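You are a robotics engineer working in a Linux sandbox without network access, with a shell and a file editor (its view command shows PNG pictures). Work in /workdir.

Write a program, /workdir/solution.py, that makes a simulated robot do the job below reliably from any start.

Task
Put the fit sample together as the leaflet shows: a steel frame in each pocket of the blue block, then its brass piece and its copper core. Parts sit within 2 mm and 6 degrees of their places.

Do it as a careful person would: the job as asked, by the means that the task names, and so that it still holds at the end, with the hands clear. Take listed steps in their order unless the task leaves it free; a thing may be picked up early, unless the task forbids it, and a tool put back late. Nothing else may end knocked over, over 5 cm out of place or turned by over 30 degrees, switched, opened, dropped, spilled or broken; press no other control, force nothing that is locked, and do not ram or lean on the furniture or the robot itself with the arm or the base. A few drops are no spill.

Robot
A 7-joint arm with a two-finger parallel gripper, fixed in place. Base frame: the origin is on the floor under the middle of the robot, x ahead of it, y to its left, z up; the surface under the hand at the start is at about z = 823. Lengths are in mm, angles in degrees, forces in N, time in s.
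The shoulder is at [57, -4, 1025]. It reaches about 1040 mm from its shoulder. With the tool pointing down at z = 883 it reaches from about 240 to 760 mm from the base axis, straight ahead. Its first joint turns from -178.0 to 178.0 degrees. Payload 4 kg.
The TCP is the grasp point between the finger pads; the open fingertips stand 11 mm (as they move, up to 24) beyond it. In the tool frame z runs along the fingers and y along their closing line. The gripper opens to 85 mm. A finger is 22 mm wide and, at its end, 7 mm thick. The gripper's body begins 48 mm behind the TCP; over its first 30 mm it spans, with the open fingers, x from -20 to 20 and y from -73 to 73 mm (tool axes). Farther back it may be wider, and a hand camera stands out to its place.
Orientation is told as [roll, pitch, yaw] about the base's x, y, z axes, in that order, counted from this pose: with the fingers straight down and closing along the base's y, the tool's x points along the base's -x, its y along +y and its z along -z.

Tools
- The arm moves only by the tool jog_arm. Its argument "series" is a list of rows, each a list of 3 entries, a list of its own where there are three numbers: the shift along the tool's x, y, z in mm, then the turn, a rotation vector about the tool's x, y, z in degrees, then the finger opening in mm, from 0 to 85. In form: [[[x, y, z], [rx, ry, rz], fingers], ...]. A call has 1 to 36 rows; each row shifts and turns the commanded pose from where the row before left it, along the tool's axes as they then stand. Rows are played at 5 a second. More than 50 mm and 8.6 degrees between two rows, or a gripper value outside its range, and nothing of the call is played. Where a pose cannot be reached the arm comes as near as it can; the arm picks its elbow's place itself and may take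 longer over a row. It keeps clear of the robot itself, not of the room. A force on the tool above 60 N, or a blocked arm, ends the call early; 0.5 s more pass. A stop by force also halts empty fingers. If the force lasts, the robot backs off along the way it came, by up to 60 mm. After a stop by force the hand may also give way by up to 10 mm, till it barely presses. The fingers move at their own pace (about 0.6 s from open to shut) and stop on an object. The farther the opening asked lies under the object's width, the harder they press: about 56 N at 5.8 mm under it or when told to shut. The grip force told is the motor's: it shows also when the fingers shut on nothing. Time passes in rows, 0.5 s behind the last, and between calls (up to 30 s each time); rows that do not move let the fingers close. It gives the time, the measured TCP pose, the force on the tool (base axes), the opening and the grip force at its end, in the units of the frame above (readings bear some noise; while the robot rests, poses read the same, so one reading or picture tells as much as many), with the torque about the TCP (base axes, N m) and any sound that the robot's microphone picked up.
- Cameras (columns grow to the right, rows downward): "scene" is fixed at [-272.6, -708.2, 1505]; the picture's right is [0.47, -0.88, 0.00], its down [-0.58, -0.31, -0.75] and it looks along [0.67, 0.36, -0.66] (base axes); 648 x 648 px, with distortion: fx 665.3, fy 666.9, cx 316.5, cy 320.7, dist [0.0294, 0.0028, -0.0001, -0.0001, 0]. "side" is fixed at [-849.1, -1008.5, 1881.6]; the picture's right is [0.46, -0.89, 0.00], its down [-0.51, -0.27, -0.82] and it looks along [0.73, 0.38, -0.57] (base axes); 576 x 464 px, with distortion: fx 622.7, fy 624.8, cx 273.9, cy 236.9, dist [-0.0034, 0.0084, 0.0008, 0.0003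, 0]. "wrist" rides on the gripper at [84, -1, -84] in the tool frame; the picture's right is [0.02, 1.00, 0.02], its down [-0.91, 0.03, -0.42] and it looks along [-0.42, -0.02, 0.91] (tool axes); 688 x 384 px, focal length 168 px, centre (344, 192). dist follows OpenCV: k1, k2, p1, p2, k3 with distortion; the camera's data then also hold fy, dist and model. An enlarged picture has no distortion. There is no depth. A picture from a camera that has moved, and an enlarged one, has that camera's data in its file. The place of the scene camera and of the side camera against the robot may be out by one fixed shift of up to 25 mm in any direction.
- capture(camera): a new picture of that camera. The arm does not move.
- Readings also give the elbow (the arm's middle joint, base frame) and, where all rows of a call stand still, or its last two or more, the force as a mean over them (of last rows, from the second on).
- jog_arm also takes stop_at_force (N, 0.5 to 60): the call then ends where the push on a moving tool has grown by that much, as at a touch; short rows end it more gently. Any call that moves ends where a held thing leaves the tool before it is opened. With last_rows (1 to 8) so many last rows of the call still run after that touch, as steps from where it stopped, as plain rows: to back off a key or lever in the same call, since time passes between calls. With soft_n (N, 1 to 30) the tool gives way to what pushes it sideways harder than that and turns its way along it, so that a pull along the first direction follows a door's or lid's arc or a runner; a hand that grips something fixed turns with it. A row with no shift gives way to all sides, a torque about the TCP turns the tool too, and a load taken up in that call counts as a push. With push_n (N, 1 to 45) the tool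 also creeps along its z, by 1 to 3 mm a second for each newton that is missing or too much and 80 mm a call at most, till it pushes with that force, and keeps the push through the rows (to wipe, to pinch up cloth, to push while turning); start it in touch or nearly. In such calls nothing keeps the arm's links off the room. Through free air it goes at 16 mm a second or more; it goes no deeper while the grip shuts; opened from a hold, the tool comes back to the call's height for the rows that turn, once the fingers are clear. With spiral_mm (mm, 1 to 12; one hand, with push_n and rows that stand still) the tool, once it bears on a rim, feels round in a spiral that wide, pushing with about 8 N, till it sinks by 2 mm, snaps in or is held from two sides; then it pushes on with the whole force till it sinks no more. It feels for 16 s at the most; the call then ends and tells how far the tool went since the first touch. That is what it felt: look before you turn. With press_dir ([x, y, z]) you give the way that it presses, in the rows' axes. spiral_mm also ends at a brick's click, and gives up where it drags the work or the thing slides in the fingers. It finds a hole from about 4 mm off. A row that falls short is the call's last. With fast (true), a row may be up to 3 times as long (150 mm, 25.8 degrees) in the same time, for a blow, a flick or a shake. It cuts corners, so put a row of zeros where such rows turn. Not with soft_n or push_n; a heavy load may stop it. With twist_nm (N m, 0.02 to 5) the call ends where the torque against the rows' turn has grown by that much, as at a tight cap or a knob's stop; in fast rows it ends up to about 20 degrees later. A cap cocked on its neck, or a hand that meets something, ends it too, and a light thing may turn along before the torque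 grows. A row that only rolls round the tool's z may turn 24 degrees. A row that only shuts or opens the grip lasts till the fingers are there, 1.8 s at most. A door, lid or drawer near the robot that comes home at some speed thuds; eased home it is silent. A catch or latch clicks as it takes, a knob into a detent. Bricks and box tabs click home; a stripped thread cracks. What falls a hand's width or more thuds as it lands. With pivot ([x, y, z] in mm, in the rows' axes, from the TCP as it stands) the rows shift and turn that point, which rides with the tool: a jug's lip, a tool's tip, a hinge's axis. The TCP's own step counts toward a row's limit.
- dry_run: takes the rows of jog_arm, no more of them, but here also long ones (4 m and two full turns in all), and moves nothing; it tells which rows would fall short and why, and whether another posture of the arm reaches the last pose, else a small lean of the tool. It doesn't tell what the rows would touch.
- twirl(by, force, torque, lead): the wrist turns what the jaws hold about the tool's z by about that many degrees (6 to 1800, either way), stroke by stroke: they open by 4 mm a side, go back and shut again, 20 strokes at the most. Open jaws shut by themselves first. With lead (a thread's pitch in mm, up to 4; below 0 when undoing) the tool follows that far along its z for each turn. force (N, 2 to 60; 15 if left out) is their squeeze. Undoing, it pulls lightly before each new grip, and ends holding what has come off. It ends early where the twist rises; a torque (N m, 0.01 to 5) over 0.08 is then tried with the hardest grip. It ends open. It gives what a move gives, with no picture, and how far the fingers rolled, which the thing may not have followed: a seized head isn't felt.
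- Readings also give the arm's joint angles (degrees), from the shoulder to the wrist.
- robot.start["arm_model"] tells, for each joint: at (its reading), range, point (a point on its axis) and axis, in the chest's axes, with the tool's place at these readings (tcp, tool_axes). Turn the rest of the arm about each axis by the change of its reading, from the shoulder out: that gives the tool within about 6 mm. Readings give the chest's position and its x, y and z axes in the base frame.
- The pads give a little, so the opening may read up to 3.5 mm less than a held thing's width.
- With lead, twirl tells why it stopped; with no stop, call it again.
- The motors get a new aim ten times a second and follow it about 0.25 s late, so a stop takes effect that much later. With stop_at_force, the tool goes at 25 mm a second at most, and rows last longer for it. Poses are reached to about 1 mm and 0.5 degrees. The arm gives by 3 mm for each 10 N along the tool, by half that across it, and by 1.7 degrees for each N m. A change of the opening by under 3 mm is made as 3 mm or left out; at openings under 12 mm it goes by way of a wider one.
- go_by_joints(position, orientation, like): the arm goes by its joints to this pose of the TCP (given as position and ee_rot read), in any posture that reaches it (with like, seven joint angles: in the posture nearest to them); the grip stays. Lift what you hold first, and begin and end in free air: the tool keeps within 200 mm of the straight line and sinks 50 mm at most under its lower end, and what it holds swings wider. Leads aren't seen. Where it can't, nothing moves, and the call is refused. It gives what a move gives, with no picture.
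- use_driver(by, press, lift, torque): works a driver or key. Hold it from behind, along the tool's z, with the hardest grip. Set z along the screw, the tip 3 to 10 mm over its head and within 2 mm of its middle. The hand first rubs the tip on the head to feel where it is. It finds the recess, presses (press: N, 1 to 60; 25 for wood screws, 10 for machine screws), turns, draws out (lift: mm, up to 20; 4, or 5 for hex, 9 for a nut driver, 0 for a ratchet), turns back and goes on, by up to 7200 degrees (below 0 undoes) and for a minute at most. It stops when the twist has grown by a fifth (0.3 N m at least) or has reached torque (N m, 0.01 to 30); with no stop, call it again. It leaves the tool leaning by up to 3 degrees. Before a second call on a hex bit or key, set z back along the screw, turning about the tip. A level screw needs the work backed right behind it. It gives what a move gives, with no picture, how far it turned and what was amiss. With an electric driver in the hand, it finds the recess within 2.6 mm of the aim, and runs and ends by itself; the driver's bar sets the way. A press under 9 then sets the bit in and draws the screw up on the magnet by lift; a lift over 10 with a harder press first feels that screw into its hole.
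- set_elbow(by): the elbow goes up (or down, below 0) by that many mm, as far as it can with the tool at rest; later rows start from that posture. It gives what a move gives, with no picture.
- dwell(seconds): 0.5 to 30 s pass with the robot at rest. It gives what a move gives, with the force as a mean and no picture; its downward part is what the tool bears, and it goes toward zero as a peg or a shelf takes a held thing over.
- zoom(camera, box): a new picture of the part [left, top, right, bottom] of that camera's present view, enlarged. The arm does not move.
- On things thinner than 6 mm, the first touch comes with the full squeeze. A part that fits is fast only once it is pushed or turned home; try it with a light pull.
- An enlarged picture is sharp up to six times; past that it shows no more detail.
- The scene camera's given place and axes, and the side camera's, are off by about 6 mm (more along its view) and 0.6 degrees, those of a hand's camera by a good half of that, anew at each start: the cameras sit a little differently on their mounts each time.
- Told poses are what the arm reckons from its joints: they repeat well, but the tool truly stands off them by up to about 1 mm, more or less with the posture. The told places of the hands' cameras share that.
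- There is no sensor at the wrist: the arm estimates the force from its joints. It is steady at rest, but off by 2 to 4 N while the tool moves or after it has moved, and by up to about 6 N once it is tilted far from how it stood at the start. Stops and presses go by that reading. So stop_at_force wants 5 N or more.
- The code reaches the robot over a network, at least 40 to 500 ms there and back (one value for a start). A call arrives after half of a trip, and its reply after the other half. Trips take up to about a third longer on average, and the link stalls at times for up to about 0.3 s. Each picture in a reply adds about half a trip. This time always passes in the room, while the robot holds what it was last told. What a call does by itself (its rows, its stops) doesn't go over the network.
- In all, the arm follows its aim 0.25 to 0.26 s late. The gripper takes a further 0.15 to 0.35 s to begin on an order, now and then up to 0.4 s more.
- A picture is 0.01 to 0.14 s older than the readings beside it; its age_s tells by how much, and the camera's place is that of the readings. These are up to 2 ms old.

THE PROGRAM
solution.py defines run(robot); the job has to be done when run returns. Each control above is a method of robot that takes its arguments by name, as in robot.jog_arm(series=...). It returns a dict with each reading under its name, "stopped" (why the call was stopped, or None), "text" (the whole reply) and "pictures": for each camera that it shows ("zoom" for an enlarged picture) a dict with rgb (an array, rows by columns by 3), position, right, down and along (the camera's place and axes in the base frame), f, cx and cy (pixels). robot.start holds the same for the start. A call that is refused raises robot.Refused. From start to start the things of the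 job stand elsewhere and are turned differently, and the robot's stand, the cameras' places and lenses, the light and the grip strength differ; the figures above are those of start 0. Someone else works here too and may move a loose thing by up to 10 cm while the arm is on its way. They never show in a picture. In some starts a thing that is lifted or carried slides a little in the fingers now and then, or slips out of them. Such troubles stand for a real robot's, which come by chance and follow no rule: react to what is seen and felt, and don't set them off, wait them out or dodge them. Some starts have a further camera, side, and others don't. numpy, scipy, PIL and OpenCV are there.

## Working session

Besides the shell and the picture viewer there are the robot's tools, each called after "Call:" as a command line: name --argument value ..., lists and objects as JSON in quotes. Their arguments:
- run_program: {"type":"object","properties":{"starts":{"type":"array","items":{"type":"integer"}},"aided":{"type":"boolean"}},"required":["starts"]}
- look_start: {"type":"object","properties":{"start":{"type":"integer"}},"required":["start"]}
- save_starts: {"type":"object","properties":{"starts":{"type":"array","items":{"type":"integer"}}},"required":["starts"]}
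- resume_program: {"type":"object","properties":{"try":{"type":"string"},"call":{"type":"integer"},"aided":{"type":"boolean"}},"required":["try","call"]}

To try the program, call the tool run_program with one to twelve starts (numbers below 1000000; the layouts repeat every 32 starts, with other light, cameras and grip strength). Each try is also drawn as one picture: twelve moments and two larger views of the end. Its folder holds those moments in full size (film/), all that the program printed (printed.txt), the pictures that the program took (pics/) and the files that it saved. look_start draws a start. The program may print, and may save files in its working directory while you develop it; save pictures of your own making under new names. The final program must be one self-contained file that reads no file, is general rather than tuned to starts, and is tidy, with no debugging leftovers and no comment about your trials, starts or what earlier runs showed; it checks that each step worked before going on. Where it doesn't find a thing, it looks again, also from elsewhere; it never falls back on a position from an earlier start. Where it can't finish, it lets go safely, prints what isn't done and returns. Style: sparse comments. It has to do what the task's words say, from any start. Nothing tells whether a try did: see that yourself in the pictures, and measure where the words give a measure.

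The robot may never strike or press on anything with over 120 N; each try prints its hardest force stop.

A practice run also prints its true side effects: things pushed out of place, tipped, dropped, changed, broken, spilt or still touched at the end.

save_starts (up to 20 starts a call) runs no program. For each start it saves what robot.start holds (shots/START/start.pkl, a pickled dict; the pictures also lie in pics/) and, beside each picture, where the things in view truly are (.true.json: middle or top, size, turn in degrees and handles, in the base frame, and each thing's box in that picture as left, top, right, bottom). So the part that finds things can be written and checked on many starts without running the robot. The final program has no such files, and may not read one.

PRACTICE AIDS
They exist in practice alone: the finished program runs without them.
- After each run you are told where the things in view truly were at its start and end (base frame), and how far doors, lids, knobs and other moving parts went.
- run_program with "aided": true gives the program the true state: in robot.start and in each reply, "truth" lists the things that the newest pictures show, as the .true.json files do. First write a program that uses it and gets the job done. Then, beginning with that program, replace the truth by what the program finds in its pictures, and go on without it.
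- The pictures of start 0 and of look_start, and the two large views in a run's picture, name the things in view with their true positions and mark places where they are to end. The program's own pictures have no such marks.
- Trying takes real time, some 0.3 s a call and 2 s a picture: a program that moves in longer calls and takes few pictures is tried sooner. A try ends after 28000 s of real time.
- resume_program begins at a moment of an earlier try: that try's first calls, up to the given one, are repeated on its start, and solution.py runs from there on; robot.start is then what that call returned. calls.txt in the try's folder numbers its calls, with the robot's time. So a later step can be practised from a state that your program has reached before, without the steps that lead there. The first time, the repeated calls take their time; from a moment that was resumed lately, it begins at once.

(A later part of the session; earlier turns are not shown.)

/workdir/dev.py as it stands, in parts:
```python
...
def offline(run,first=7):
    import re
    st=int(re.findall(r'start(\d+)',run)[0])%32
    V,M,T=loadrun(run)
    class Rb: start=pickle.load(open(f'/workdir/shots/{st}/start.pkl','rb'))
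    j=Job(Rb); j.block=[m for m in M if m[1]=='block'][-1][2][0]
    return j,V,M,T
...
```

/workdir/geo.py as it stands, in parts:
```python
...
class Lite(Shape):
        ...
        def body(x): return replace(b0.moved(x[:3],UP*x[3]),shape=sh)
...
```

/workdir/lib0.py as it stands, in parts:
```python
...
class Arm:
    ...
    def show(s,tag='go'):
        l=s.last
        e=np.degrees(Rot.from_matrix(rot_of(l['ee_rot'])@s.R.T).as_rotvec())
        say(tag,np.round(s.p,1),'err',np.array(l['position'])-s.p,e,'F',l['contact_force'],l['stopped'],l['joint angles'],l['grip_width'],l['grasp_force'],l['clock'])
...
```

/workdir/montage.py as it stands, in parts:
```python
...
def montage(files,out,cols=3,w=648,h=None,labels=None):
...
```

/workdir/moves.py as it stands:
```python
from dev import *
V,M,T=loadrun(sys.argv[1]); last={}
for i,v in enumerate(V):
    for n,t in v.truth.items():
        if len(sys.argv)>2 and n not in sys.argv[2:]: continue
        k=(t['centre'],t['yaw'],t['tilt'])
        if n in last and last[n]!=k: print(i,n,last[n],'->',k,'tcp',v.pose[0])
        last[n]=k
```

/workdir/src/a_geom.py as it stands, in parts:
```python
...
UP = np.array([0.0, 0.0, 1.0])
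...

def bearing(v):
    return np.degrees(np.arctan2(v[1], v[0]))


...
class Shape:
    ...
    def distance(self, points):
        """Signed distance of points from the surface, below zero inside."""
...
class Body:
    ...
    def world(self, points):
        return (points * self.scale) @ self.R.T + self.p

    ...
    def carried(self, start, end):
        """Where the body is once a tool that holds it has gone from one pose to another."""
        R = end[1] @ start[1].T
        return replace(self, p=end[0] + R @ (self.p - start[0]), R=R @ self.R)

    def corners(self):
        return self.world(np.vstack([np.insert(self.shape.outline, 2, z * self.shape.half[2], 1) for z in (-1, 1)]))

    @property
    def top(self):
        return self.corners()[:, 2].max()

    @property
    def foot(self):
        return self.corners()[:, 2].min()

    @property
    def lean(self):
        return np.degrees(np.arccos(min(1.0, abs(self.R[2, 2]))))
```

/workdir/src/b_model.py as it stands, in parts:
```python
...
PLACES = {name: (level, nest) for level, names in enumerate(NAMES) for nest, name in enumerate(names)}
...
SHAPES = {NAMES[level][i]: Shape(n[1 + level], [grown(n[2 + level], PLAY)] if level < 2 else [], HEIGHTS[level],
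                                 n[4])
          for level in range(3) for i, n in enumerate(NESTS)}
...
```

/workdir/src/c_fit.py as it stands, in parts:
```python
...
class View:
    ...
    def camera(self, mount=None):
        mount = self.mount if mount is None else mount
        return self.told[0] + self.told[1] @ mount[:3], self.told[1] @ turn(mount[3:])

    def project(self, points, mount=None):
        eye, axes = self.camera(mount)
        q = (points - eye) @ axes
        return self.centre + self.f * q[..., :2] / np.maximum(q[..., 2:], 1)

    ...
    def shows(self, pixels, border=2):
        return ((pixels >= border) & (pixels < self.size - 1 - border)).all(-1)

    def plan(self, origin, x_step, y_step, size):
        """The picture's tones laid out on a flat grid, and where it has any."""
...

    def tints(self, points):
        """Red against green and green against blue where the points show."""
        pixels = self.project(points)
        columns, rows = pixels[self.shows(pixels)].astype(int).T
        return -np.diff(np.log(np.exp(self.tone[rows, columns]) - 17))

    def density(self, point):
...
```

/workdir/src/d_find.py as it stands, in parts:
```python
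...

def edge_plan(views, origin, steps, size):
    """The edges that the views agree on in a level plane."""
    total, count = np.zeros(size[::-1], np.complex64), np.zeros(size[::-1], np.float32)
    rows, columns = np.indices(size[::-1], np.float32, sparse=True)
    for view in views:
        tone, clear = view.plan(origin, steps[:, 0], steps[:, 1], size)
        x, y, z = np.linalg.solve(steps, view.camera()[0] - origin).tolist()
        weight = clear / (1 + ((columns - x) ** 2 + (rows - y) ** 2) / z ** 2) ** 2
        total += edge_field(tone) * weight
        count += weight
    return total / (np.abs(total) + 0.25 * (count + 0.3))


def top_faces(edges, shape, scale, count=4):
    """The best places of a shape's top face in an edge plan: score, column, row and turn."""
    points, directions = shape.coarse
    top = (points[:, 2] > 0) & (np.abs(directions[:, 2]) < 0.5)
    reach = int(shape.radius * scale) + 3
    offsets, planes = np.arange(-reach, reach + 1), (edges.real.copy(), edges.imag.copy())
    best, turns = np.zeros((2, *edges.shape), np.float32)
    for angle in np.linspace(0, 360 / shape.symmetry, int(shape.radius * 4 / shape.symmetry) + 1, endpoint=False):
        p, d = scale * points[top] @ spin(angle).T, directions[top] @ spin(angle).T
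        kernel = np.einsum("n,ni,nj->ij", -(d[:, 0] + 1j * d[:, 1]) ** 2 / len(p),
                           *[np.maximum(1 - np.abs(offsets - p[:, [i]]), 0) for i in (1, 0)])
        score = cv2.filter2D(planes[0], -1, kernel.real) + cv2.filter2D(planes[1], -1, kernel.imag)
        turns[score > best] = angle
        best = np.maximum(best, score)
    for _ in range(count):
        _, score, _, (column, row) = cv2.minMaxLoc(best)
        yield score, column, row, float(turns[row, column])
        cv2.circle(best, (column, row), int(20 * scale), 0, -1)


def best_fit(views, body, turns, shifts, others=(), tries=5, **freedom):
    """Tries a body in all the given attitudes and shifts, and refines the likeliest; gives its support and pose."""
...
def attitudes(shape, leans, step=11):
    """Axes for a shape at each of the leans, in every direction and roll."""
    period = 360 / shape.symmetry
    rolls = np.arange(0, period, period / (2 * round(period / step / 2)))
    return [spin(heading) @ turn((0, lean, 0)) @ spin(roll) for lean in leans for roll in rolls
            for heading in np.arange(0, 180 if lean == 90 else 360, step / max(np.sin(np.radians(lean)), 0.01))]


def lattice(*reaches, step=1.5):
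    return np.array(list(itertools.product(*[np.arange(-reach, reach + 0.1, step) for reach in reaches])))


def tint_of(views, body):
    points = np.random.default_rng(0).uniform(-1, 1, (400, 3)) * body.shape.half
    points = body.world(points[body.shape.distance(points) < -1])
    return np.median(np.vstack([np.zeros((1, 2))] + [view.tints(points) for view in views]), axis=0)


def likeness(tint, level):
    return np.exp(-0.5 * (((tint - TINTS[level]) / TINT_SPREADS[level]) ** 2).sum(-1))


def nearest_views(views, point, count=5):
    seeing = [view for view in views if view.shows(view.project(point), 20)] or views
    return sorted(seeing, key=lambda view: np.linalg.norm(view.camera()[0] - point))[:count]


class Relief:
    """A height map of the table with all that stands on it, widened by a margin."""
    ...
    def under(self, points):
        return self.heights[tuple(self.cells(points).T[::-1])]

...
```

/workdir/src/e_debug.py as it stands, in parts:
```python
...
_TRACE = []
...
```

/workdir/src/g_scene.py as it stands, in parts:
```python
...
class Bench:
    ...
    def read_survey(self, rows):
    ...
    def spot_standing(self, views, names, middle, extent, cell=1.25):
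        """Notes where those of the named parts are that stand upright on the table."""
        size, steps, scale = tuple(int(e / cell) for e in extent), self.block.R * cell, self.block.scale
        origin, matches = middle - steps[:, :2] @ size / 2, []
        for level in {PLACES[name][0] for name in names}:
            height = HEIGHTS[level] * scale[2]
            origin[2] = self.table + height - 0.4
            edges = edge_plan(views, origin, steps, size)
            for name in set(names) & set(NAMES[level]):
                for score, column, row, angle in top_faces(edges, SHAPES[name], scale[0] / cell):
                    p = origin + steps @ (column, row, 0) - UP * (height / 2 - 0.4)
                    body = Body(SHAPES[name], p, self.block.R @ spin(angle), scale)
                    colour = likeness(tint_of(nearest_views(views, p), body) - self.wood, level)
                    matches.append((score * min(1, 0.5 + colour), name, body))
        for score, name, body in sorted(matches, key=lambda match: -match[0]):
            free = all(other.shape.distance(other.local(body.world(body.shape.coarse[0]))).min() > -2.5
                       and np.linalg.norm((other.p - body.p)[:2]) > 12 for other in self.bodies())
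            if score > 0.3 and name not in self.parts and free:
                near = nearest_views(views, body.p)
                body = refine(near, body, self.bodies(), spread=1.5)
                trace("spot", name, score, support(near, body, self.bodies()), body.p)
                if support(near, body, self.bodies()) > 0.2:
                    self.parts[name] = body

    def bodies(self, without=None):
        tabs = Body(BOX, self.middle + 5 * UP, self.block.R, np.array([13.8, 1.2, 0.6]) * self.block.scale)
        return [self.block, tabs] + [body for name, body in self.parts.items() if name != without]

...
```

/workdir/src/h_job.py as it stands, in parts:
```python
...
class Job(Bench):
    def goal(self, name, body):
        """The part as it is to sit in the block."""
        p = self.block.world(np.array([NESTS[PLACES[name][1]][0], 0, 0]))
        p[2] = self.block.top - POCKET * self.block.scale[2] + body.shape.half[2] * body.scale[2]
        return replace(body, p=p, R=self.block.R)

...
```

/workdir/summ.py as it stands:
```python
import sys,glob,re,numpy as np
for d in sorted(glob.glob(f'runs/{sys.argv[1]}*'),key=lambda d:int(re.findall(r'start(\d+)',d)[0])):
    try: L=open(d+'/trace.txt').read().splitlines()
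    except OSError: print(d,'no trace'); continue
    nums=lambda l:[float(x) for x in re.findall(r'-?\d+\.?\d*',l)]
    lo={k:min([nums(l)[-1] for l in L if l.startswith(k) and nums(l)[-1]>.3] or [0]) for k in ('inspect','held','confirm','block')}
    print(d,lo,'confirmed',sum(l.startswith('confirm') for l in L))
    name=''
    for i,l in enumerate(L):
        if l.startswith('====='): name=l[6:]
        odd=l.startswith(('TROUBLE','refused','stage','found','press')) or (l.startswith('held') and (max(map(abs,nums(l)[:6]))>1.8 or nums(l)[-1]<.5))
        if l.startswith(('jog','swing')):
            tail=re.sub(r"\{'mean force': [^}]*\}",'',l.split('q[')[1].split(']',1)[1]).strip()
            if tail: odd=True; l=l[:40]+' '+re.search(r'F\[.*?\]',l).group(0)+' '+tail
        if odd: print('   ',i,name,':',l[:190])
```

View /workdir/start0/pics/000_scene.png

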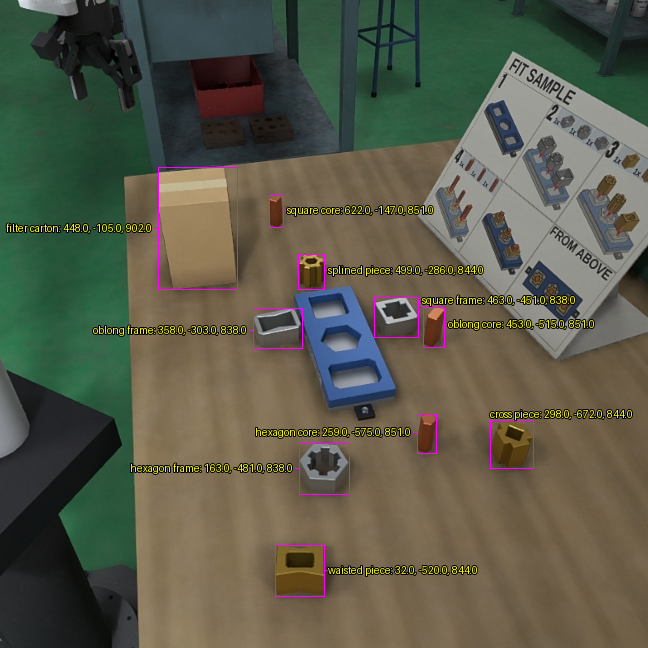

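```bash
cd /workdir && ls runs; ls runs/015_start22; cat runs/015_start22/printed.txt | tail -20; python summ.py 015; df -h . | tail -1
```

```text
003_start0
004_start23
005_start1
006_start0
006_start1
006_start2
006_start4
007_start0
007_start1
007_start12
007_start2
007_start3
007_start4
008_start15
009_start15
010_start15
011_start0
011_start1
011_start22
012_start0
012_start1
012_start12
012_start18
012_start2
012_start22
012_start23
012_start28
012_start3
012_start5
012_start7
012_start9
013_start15
014_start15
015_start0
015_start1
015_start12
015_start18
015_start2
015_start22
015_start28
015_start3
calls.txt
film
film.png
log.pkl
marks.pkl
pics
printed.txt
solution.py
trace.txt
the square core could not be put in
runs/015_start0 {'inspect': 0.73, 'held': 0.68, 'confirm': 0.71, 'block': 0.73} confirmed 9
    110 square frame : swing [ 429.59 -353.21  897.66] [ 17.51  F[-1.2, 0.2, -0.6] the held thing left the tool; the commanded pose is now the measured one
    111 square frame : TROUBLE Lost(array([ 446.87, -388.71,  880.26]))
    178 square frame : TROUBLE Lost(array([ 523.98, -489.01,  838.7 ]))
    266 square frame : held [-1.63  0.29  3.22] [ 0.23  2.16 -0.2 ] 0.80
    301 hexagon frame : TROUBLE Trouble('there is no free way for the hand')
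    304 hexagon frame : TROUBLE Trouble('there is no free way for the hand')
    307 hexagon frame : TROUBLE Trouble('there is no free way for the hand')
    385 cross piece : swing [ 432.83 -356.31  957.2 ] [ -96.43 F[3.4, 1.7, 1.4] the held thing left the tool; the commanded pose is now the measured one
    386 cross piece : TROUBLE Lost(array([ 336.7 , -631.21,  940.16]))
    575 square core : held [0.49 0.35 2.03] [ 0.2  -0.47  0.24] 0.77
runs/015_start1 {'inspect': 0.62, 'held': 0.61, 'confirm': 0.64, 'block': 0.69} confirmed 9
    393 hexagon core : held [ 2.77  0.72 -1.65] [-0.15  2.81 -0.29] 0.78
runs/015_start2 {'inspect': 0.78, 'held': 0.72, 'confirm': 0.79, 'block': 0.77} confirmed 9
    424 oblong core : held [ 1.84 -0.04 -0.14] [-0.59  2.6  -0.23] 0.74
    431 oblong core : held [-1.35 -0.07 -0.43] [ 0.38 -2.56  0.09] 0.82
runs/015_start3 {'inspect': 0.76, 'held': 0.77, 'confirm': 0.78, 'block': 0.72} confirmed 9
    278 splined piece : jog 5 {'stop_at_force': 20} [ 432.1  -40 F[-0.6, 0.5, -2.4] stopped in row 5: the force on the tool changed by as much as was asked; the commanded pose now lies on the row's line, as far alo
    291 splined piece : jog 4 {'stop_at_force': 20} [ 432.07 -40 F[-1.1, 1.8, -0.3] stopped in row 4: the force on the tool changed by as much as was asked; the commanded pose now lies on the row's line, as far alo
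runs/015_start12 {'inspect': 0.67, 'held': 0.34, 'confirm': 0.71, 'block': 0.73} confirmed 2
    194 oblong frame : held [2.42 0.17 1.08] [-0.14  6.28 -0.34] 0.22
    201 oblong frame : held [ 0.31  0.42 -1.05] [-0.03 -0.63  0.54] 0.34
    208 oblong frame : held [-1.3   0.28  2.31] [-0.05 -2.16 -0.24] 0.27
    215 oblong frame : held [-1.09  0.15  0.68] [ 0.33 -2.59  0.01] 0.30
    222 oblong frame : held [-2.18 -0.38  2.31] [ 0.59 -1.84  1.22] 0.36
    228 oblong frame : TROUBLE Trouble('the oblong frame could not be lined up')
    233 oblong frame : held [-0.1  -0.59  1.85] [-0.39  2.08 -0.27] 0.34
    240 oblong frame : held [-0.57 -0.53 -0.98] [ 0.05 -3.24 -0.4 ] 0.34
    246 oblong frame : held [ 1.56 -0.69 -2.23] [-0.24  0.15 -0.97] 0.35
    253 oblong frame : held [-0.17 -0.75  0.73] [-0.81 -1.41 -1.19] 0.37
    260 oblong frame : held [ 0.71 -0.12 -0.9 ] [-1.13 -1.91 -0.86] 0.39
    266 oblong frame : TROUBLE Trouble('the oblong frame could not be lined up')
    267 oblong frame : jog 4 {} [ 330.8 -441.5 1002.5] [-1.5  6 F[1.7, -2.0, 0.9] stopped in row 4: the held thing left the tool; the commanded pose is now the measured one {'stopped in row 4': 'the held thing lef
    270 oblong frame : TROUBLE Lost(array([ 331.04, -443.64,  965.78]))
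runs/015_start18 {'inspect': 0.78, 'held': 0.74, 'confirm': 0.76, 'block': 0.76} confirmed 3
    143 hexagon frame : TROUBLE Lost(array([ 318.67, -610.27,  715.05]))
runs/015_start22 {'inspect': 0.74, 'held': 0.6, 'confirm': 0.7, 'block': 0.73} confirmed 6
    303 waisted piece : held [0.94 0.12 0.93] [-0.46  4.17 -0.29] 0.60
    310 waisted piece : held [-1.17 -0.26 -0.92] [ 0.42 -4.04  0.32] 0.76
    338 square core : TROUBLE Lost(array([ 364.68, -535.61,  708.62]))
runs/015_start28 {'inspect': 0.87, 'held': 0.8, 'confirm': 0.86, 'block': 0.74} confirmed 1
    111 square frame : TROUBLE Trouble('the arm was stopped on its way')
    133 hexagon frame : TROUBLE Trouble('there is no room to take the hexagon frame')
    136 hexagon frame : TROUBLE Trouble('there is no room to take the hexagon frame')
    139 hexagon frame : TROUBLE Trouble('there is no room to take the hexagon frame')
    142 hexagon frame : TROUBLE Trouble('there is no room to take the hexagon frame')
/dev/vda        252G  3.6G   78G   5% /
```

```bash
cd /workdir && cp -r src my/src_015b && python - <<'E'
import re
def sub(f,a,b,n=1):
    s=open(f).read(); assert s.count(a)>=1,(f,a); open(f,'w').write(s.replace(a,b,n))
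sub('src/a_geom.py','''    def corners(self):''','''    def upright(self):
        return replace(self, R=tipping(self.axis, UP) @ self.R)

    def corners(self):''')
sub('src/a_geom.py','''    @property
    def lean(self):
        return np.degrees(np.arccos(min(1.0, abs(self.R[2, 2]))))''','''    @property
    def axis(self):
        return self.R[:, 2] * np.copysign(1, self.R[2, 2])

    @property
    def lean(self):
        return np.degrees(np.arccos(min(1.0, self.axis[2])))''')
sub('src/a_geom.py','''def bearing(v):''','''def tipping(start, end):
    """The least turn that takes one direction to another."""
    return Rotation.align_vectors(end, start)[0].as_matrix()


def bearing(v):''')
sub('src/c_fit.py','''    def tints(self, points):
        """Red against green and green against blue where the points show."""
        pixels = self.project(points)
        columns, rows = pixels[self.shows(pixels)].astype(int).T
        return -np.diff(np.log(np.exp(self.tone[rows, columns]) - 17))
''','''    def tones(self, points):
        pixels = self.project(points)
        columns, rows = pixels[self.shows(pixels)].astype(int).T
        return self.tone[rows, columns]
''')
s=open('src/d_find.py').read()
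a=s.index('def edge_plan'); b=s.index('def top_faces')
s=s[:a]+'''def blend(views, measure, origin, steps, size):
    """The mean of a measure of the views' tones on a level grid; views from straight above count most."""
    total, count = 0, 0.3
    rows, columns = np.indices(size[::-1], np.float32, sparse=True)
    for view in views:
        tone, clear = view.plan(origin, steps[:, 0], steps[:, 1], size)
        x, y, z = np.linalg.solve(steps, view.camera()[0] - origin).tolist()
        weight = clear / (1 + ((columns - x) ** 2 + (rows - y) ** 2) / z ** 2) ** 2
        total, count = total + measure(tone) * weight, count + weight
    return total / count


'''+s[b:]
s=s.replace('''    offsets, planes = np.arange(-reach, reach + 1), (edges.real.copy(), edges.imag.copy())''','''    offsets, planes = np.arange(-reach, reach + 1), np.stack([edges.real, edges.imag]) / (np.abs(edges) + 0.25)''')
a=s.index('def tint_of'); b=s.index('def likeness')
s=s[:a]+'''def tints(tones):
    """Red against green, and green against blue."""
    return -np.diff(np.log(np.exp(tones) - 17))


def tint_of(views, body):
    points = np.random.default_rng(0).uniform(-1, 1, (400, 3)) * body.shape.half
    points = body.world(points[body.shape.distance(points) < -1])
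    return np.median(np.vstack([np.zeros((1, 2))] + [tints(view.tones(points)) for view in views]), axis=0)


'''+s[b:]
open('src/d_find.py','w').write(s)
sub('src/g_scene.py','edges = edge_plan(views, origin, steps, size)','edges = blend(views, edge_field, origin, steps, size)')
E
python -c "import scipy,cv2,numpy;print(scipy.__version__,cv2.__version__,numpy.__version__)"; grep -n "picture\|TROUBLE\|=====" runs/015_start22/trace.txt | tail -34 | head -12;  grep -n "picture\|TROUBLE\|=====" runs/015_start12/trace.txt | tail -34 | head -12; python moves.py 015_start22 "square core"; python moves.py 015_start12 "oblong frame" | tail -3; cat t7.py montage.py
```

```text
1.16.1 4.12.0 2.3.5
303:picture 71
310:picture 72
317:picture 73
325:picture 74
327:===== square core
331:picture 75
337:picture 76
339:TROUBLE Lost(array([ 364.68, -535.61,  708.62]))
341:===== square core
343:picture 77
345:picture 78
347:picture 79
233:picture 58
240:picture 59
246:picture 60
253:picture 61
260:picture 62
267:TROUBLE Trouble('the oblong frame could not be lined up')
269:===== oblong frame
271:TROUBLE Lost(array([ 331.04, -443.64,  965.78]))
273:===== oblong frame
275:picture 63
277:picture 64
279:picture 65
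76 square core ([365.0, -535.0, 707.0], 75.0, 0) -> ([425.0, -566.0, 693.0], 26.0, 90) tcp [ 365.1 -535.8  735.5]
61 oblong frame ([333.0, -443.0, 945.0], -136.0, 15) -> ([334.0, -442.0, 944.0], -137.0, 15) tcp [ 332.  -442.7  974.7]
62 oblong frame ([334.0, -442.0, 944.0], -137.0, 15) -> ([334.0, -442.0, 944.0], -137.0, 16) tcp [ 332.6 -441.2  974.3]
63 oblong frame ([334.0, -442.0, 944.0], -137.0, 16) -> ([330.0, -442.0, 946.0], -130.0, 31) tcp [  42.7 -330.6 1234.8]
from dev import *
for st in sys.argv[1:]:
    j,V,M,T=offline('015_start'+st); j.read_survey([V[7:15],V[15:23],V[23:32]]); show_map(j,f'my/map{st}.png',5,[j.solid[j.solid[:,2]>j.table+25]])
import cv2, numpy as np, sys
def montage(files,out,cols=3,w=648,h=None,labels=None):
    ims=[]
    for i,f in enumerate(files):
        im=cv2.imread(f) if isinstance(f,str) else f
        hh=h or w
        s=min(w/im.shape[1],hh/im.shape[0])
        im=cv2.resize(im,None,fx=s,fy=s,interpolation=cv2.INTER_AREA if s<1 else cv2.INTER_CUBIC)
        c=np.zeros((hh,w,3),np.uint8); c[:im.shape[0],:im.shape[1]]=im[:hh,:w]
        t=labels[i] if labels else (f[-30:] if isinstance(f,str) else '')
        cv2.putText(c,t,(4,14),0,0.5,(0,255,255),1)
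        ims.append(c)
    while len(ims)%cols: ims.append(np.zeros_like(ims[0]))
    cv2.imwrite(out,np.vstack([np.hstack(ims[i:i+cols]) for i in range(0,len(ims),cols)]))
if __name__=='__main__':
    montage(sys.argv[5:],sys.argv[1],int(sys.argv[2]),int(sys.argv[3]),int(sys.argv[4]))
```

```bash
cd /workdir && cat > t8.py <<'E'
from dev import *
def patches(self, views, level, middle, extent, cell=2.5):
    size, steps = tuple(int(e / cell) for e in extent), self.block.R * cell
    origin = np.append((middle - steps[:, :2] @ size / 2)[:2], self.table + 4)
    now, before = [np.stack([blend(some, lambda tone: likeness(tints(tone) - self.wood, level), origin + UP * z, steps, size) for z in range(0, 90, 10)]) for some in (views, self.first_views)]
    grid = origin + np.moveaxis(np.indices(now.shape)[::-1], 0, -1) * (1, 1, 10 / cell) @ steps.T
    alike = [body for name, body in self.parts.items() if PLACES[name][0] == level]
    free = Relief(self.middle, alike, grid[0,0,:0], 5).under(grid.reshape(-1, 3)).reshape(now.shape) < grid[..., 2]
    score = ndimage.gaussian_filter(now * free * (1 - 0.8 * np.minimum(1, before / (now + 0.01))), (0.7, 2.4, 2.4), mode="constant")
    self.dbg = now.max(0), before.max(0), score.max(0)*2
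    for _ in range(4):
        p = grid.reshape(-1, 3)[score.argmax()]
        yield score.max(), p
        score[np.linalg.norm(grid - p, axis=-1) < 45] = 0
for run,name,k in (('015_start22','square core',77),('015_start12','oblong frame',63)):
    j,V,M,T=offline(run); j.read_survey([V[7:15],V[15:23],V[23:32]]); j.first_views=V[7:32]
    for n in PLACES:
        if n==name: break
        j.parts[n]=j.goal(n,j.parts[n]); j.seated.add(n)
    del j.parts[name]
    t=[v.truth[name] for v in V[k:] if name in v.truth][0]; print(t['centre'],t['tilt'],j.table)
    t0=time.time(); P=list(patches(j,V[k:k+25],PLACES[name][0],j.block.p,(1150,760))); print(P,time.time()-t0)
    cv2.imwrite(f'my/patch_{k}.png',np.clip(np.hstack(j.dbg)*255,0,255).astype('u1'))
    near=nearest_views(V[k:k+25],P[0][1],4)
    for leans in ((0,90),range(11,85,11)):
        t0=time.time(); A=attitudes(SHAPES[name],leans)
        s,b=best_fit(near,Body(SHAPES[name],P[0][1],np.eye(3),j.block.scale),A,lattice(18,18,15),j.bodies(),shift=(3,3,3),rotation=(5,5,5))
        print(len(A),s,b.p,b.lean,time.time()-t0,_TRACE[-1] if '_TRACE' in dir() else '')
montage(['my/patch_77.png','my/patch_63.png'],'my/patch.png',1,1380,310)
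E
python t8.py
```

```text
[425.0, -566.0, 693.0] 90 683.8696407832668
[(0.5781494950892057, array([ 419.45, -557.67,  697.87])), (0.21515033952942642, array([ 413.9 , -556.95,  747.87])), (0.10006607685553603, array([ 473.18, -150.88,  747.87])), (0.08203790776775988, array([ 529.29, -327.24,  727.87]))] 3.5395894050598145
144 0.6711506653578787 [ 423.6  -565.95  694.16] 89.21875878076278 1.0685012340545654 
1200 0.6269801361610997 [ 424.1  -567.4   690.89] 78.72390089217548 5.2115478515625 
[330.0, -442.0, 946.0] 31 904.4335818431207
[(0.30420167626416417, array([ 350.84, -452.27,  968.43])), (0.28236983123464837, array([ 445.66, -359.68,  958.43])), (0.2457146979650091, array([ 401.84, -404.32,  958.43])), (0.23255916619545425, array([ 296.55, -434.68,  938.43]))] 3.544673204421997
288 0.33560918526018146 [ 332.4  -449.61  951.89] 86.77207638060267 2.1032590866088867 
2400 0.7288686671246204 [ 329.21 -441.76  947.69] 31.043947356819 14.404997110366821 
```

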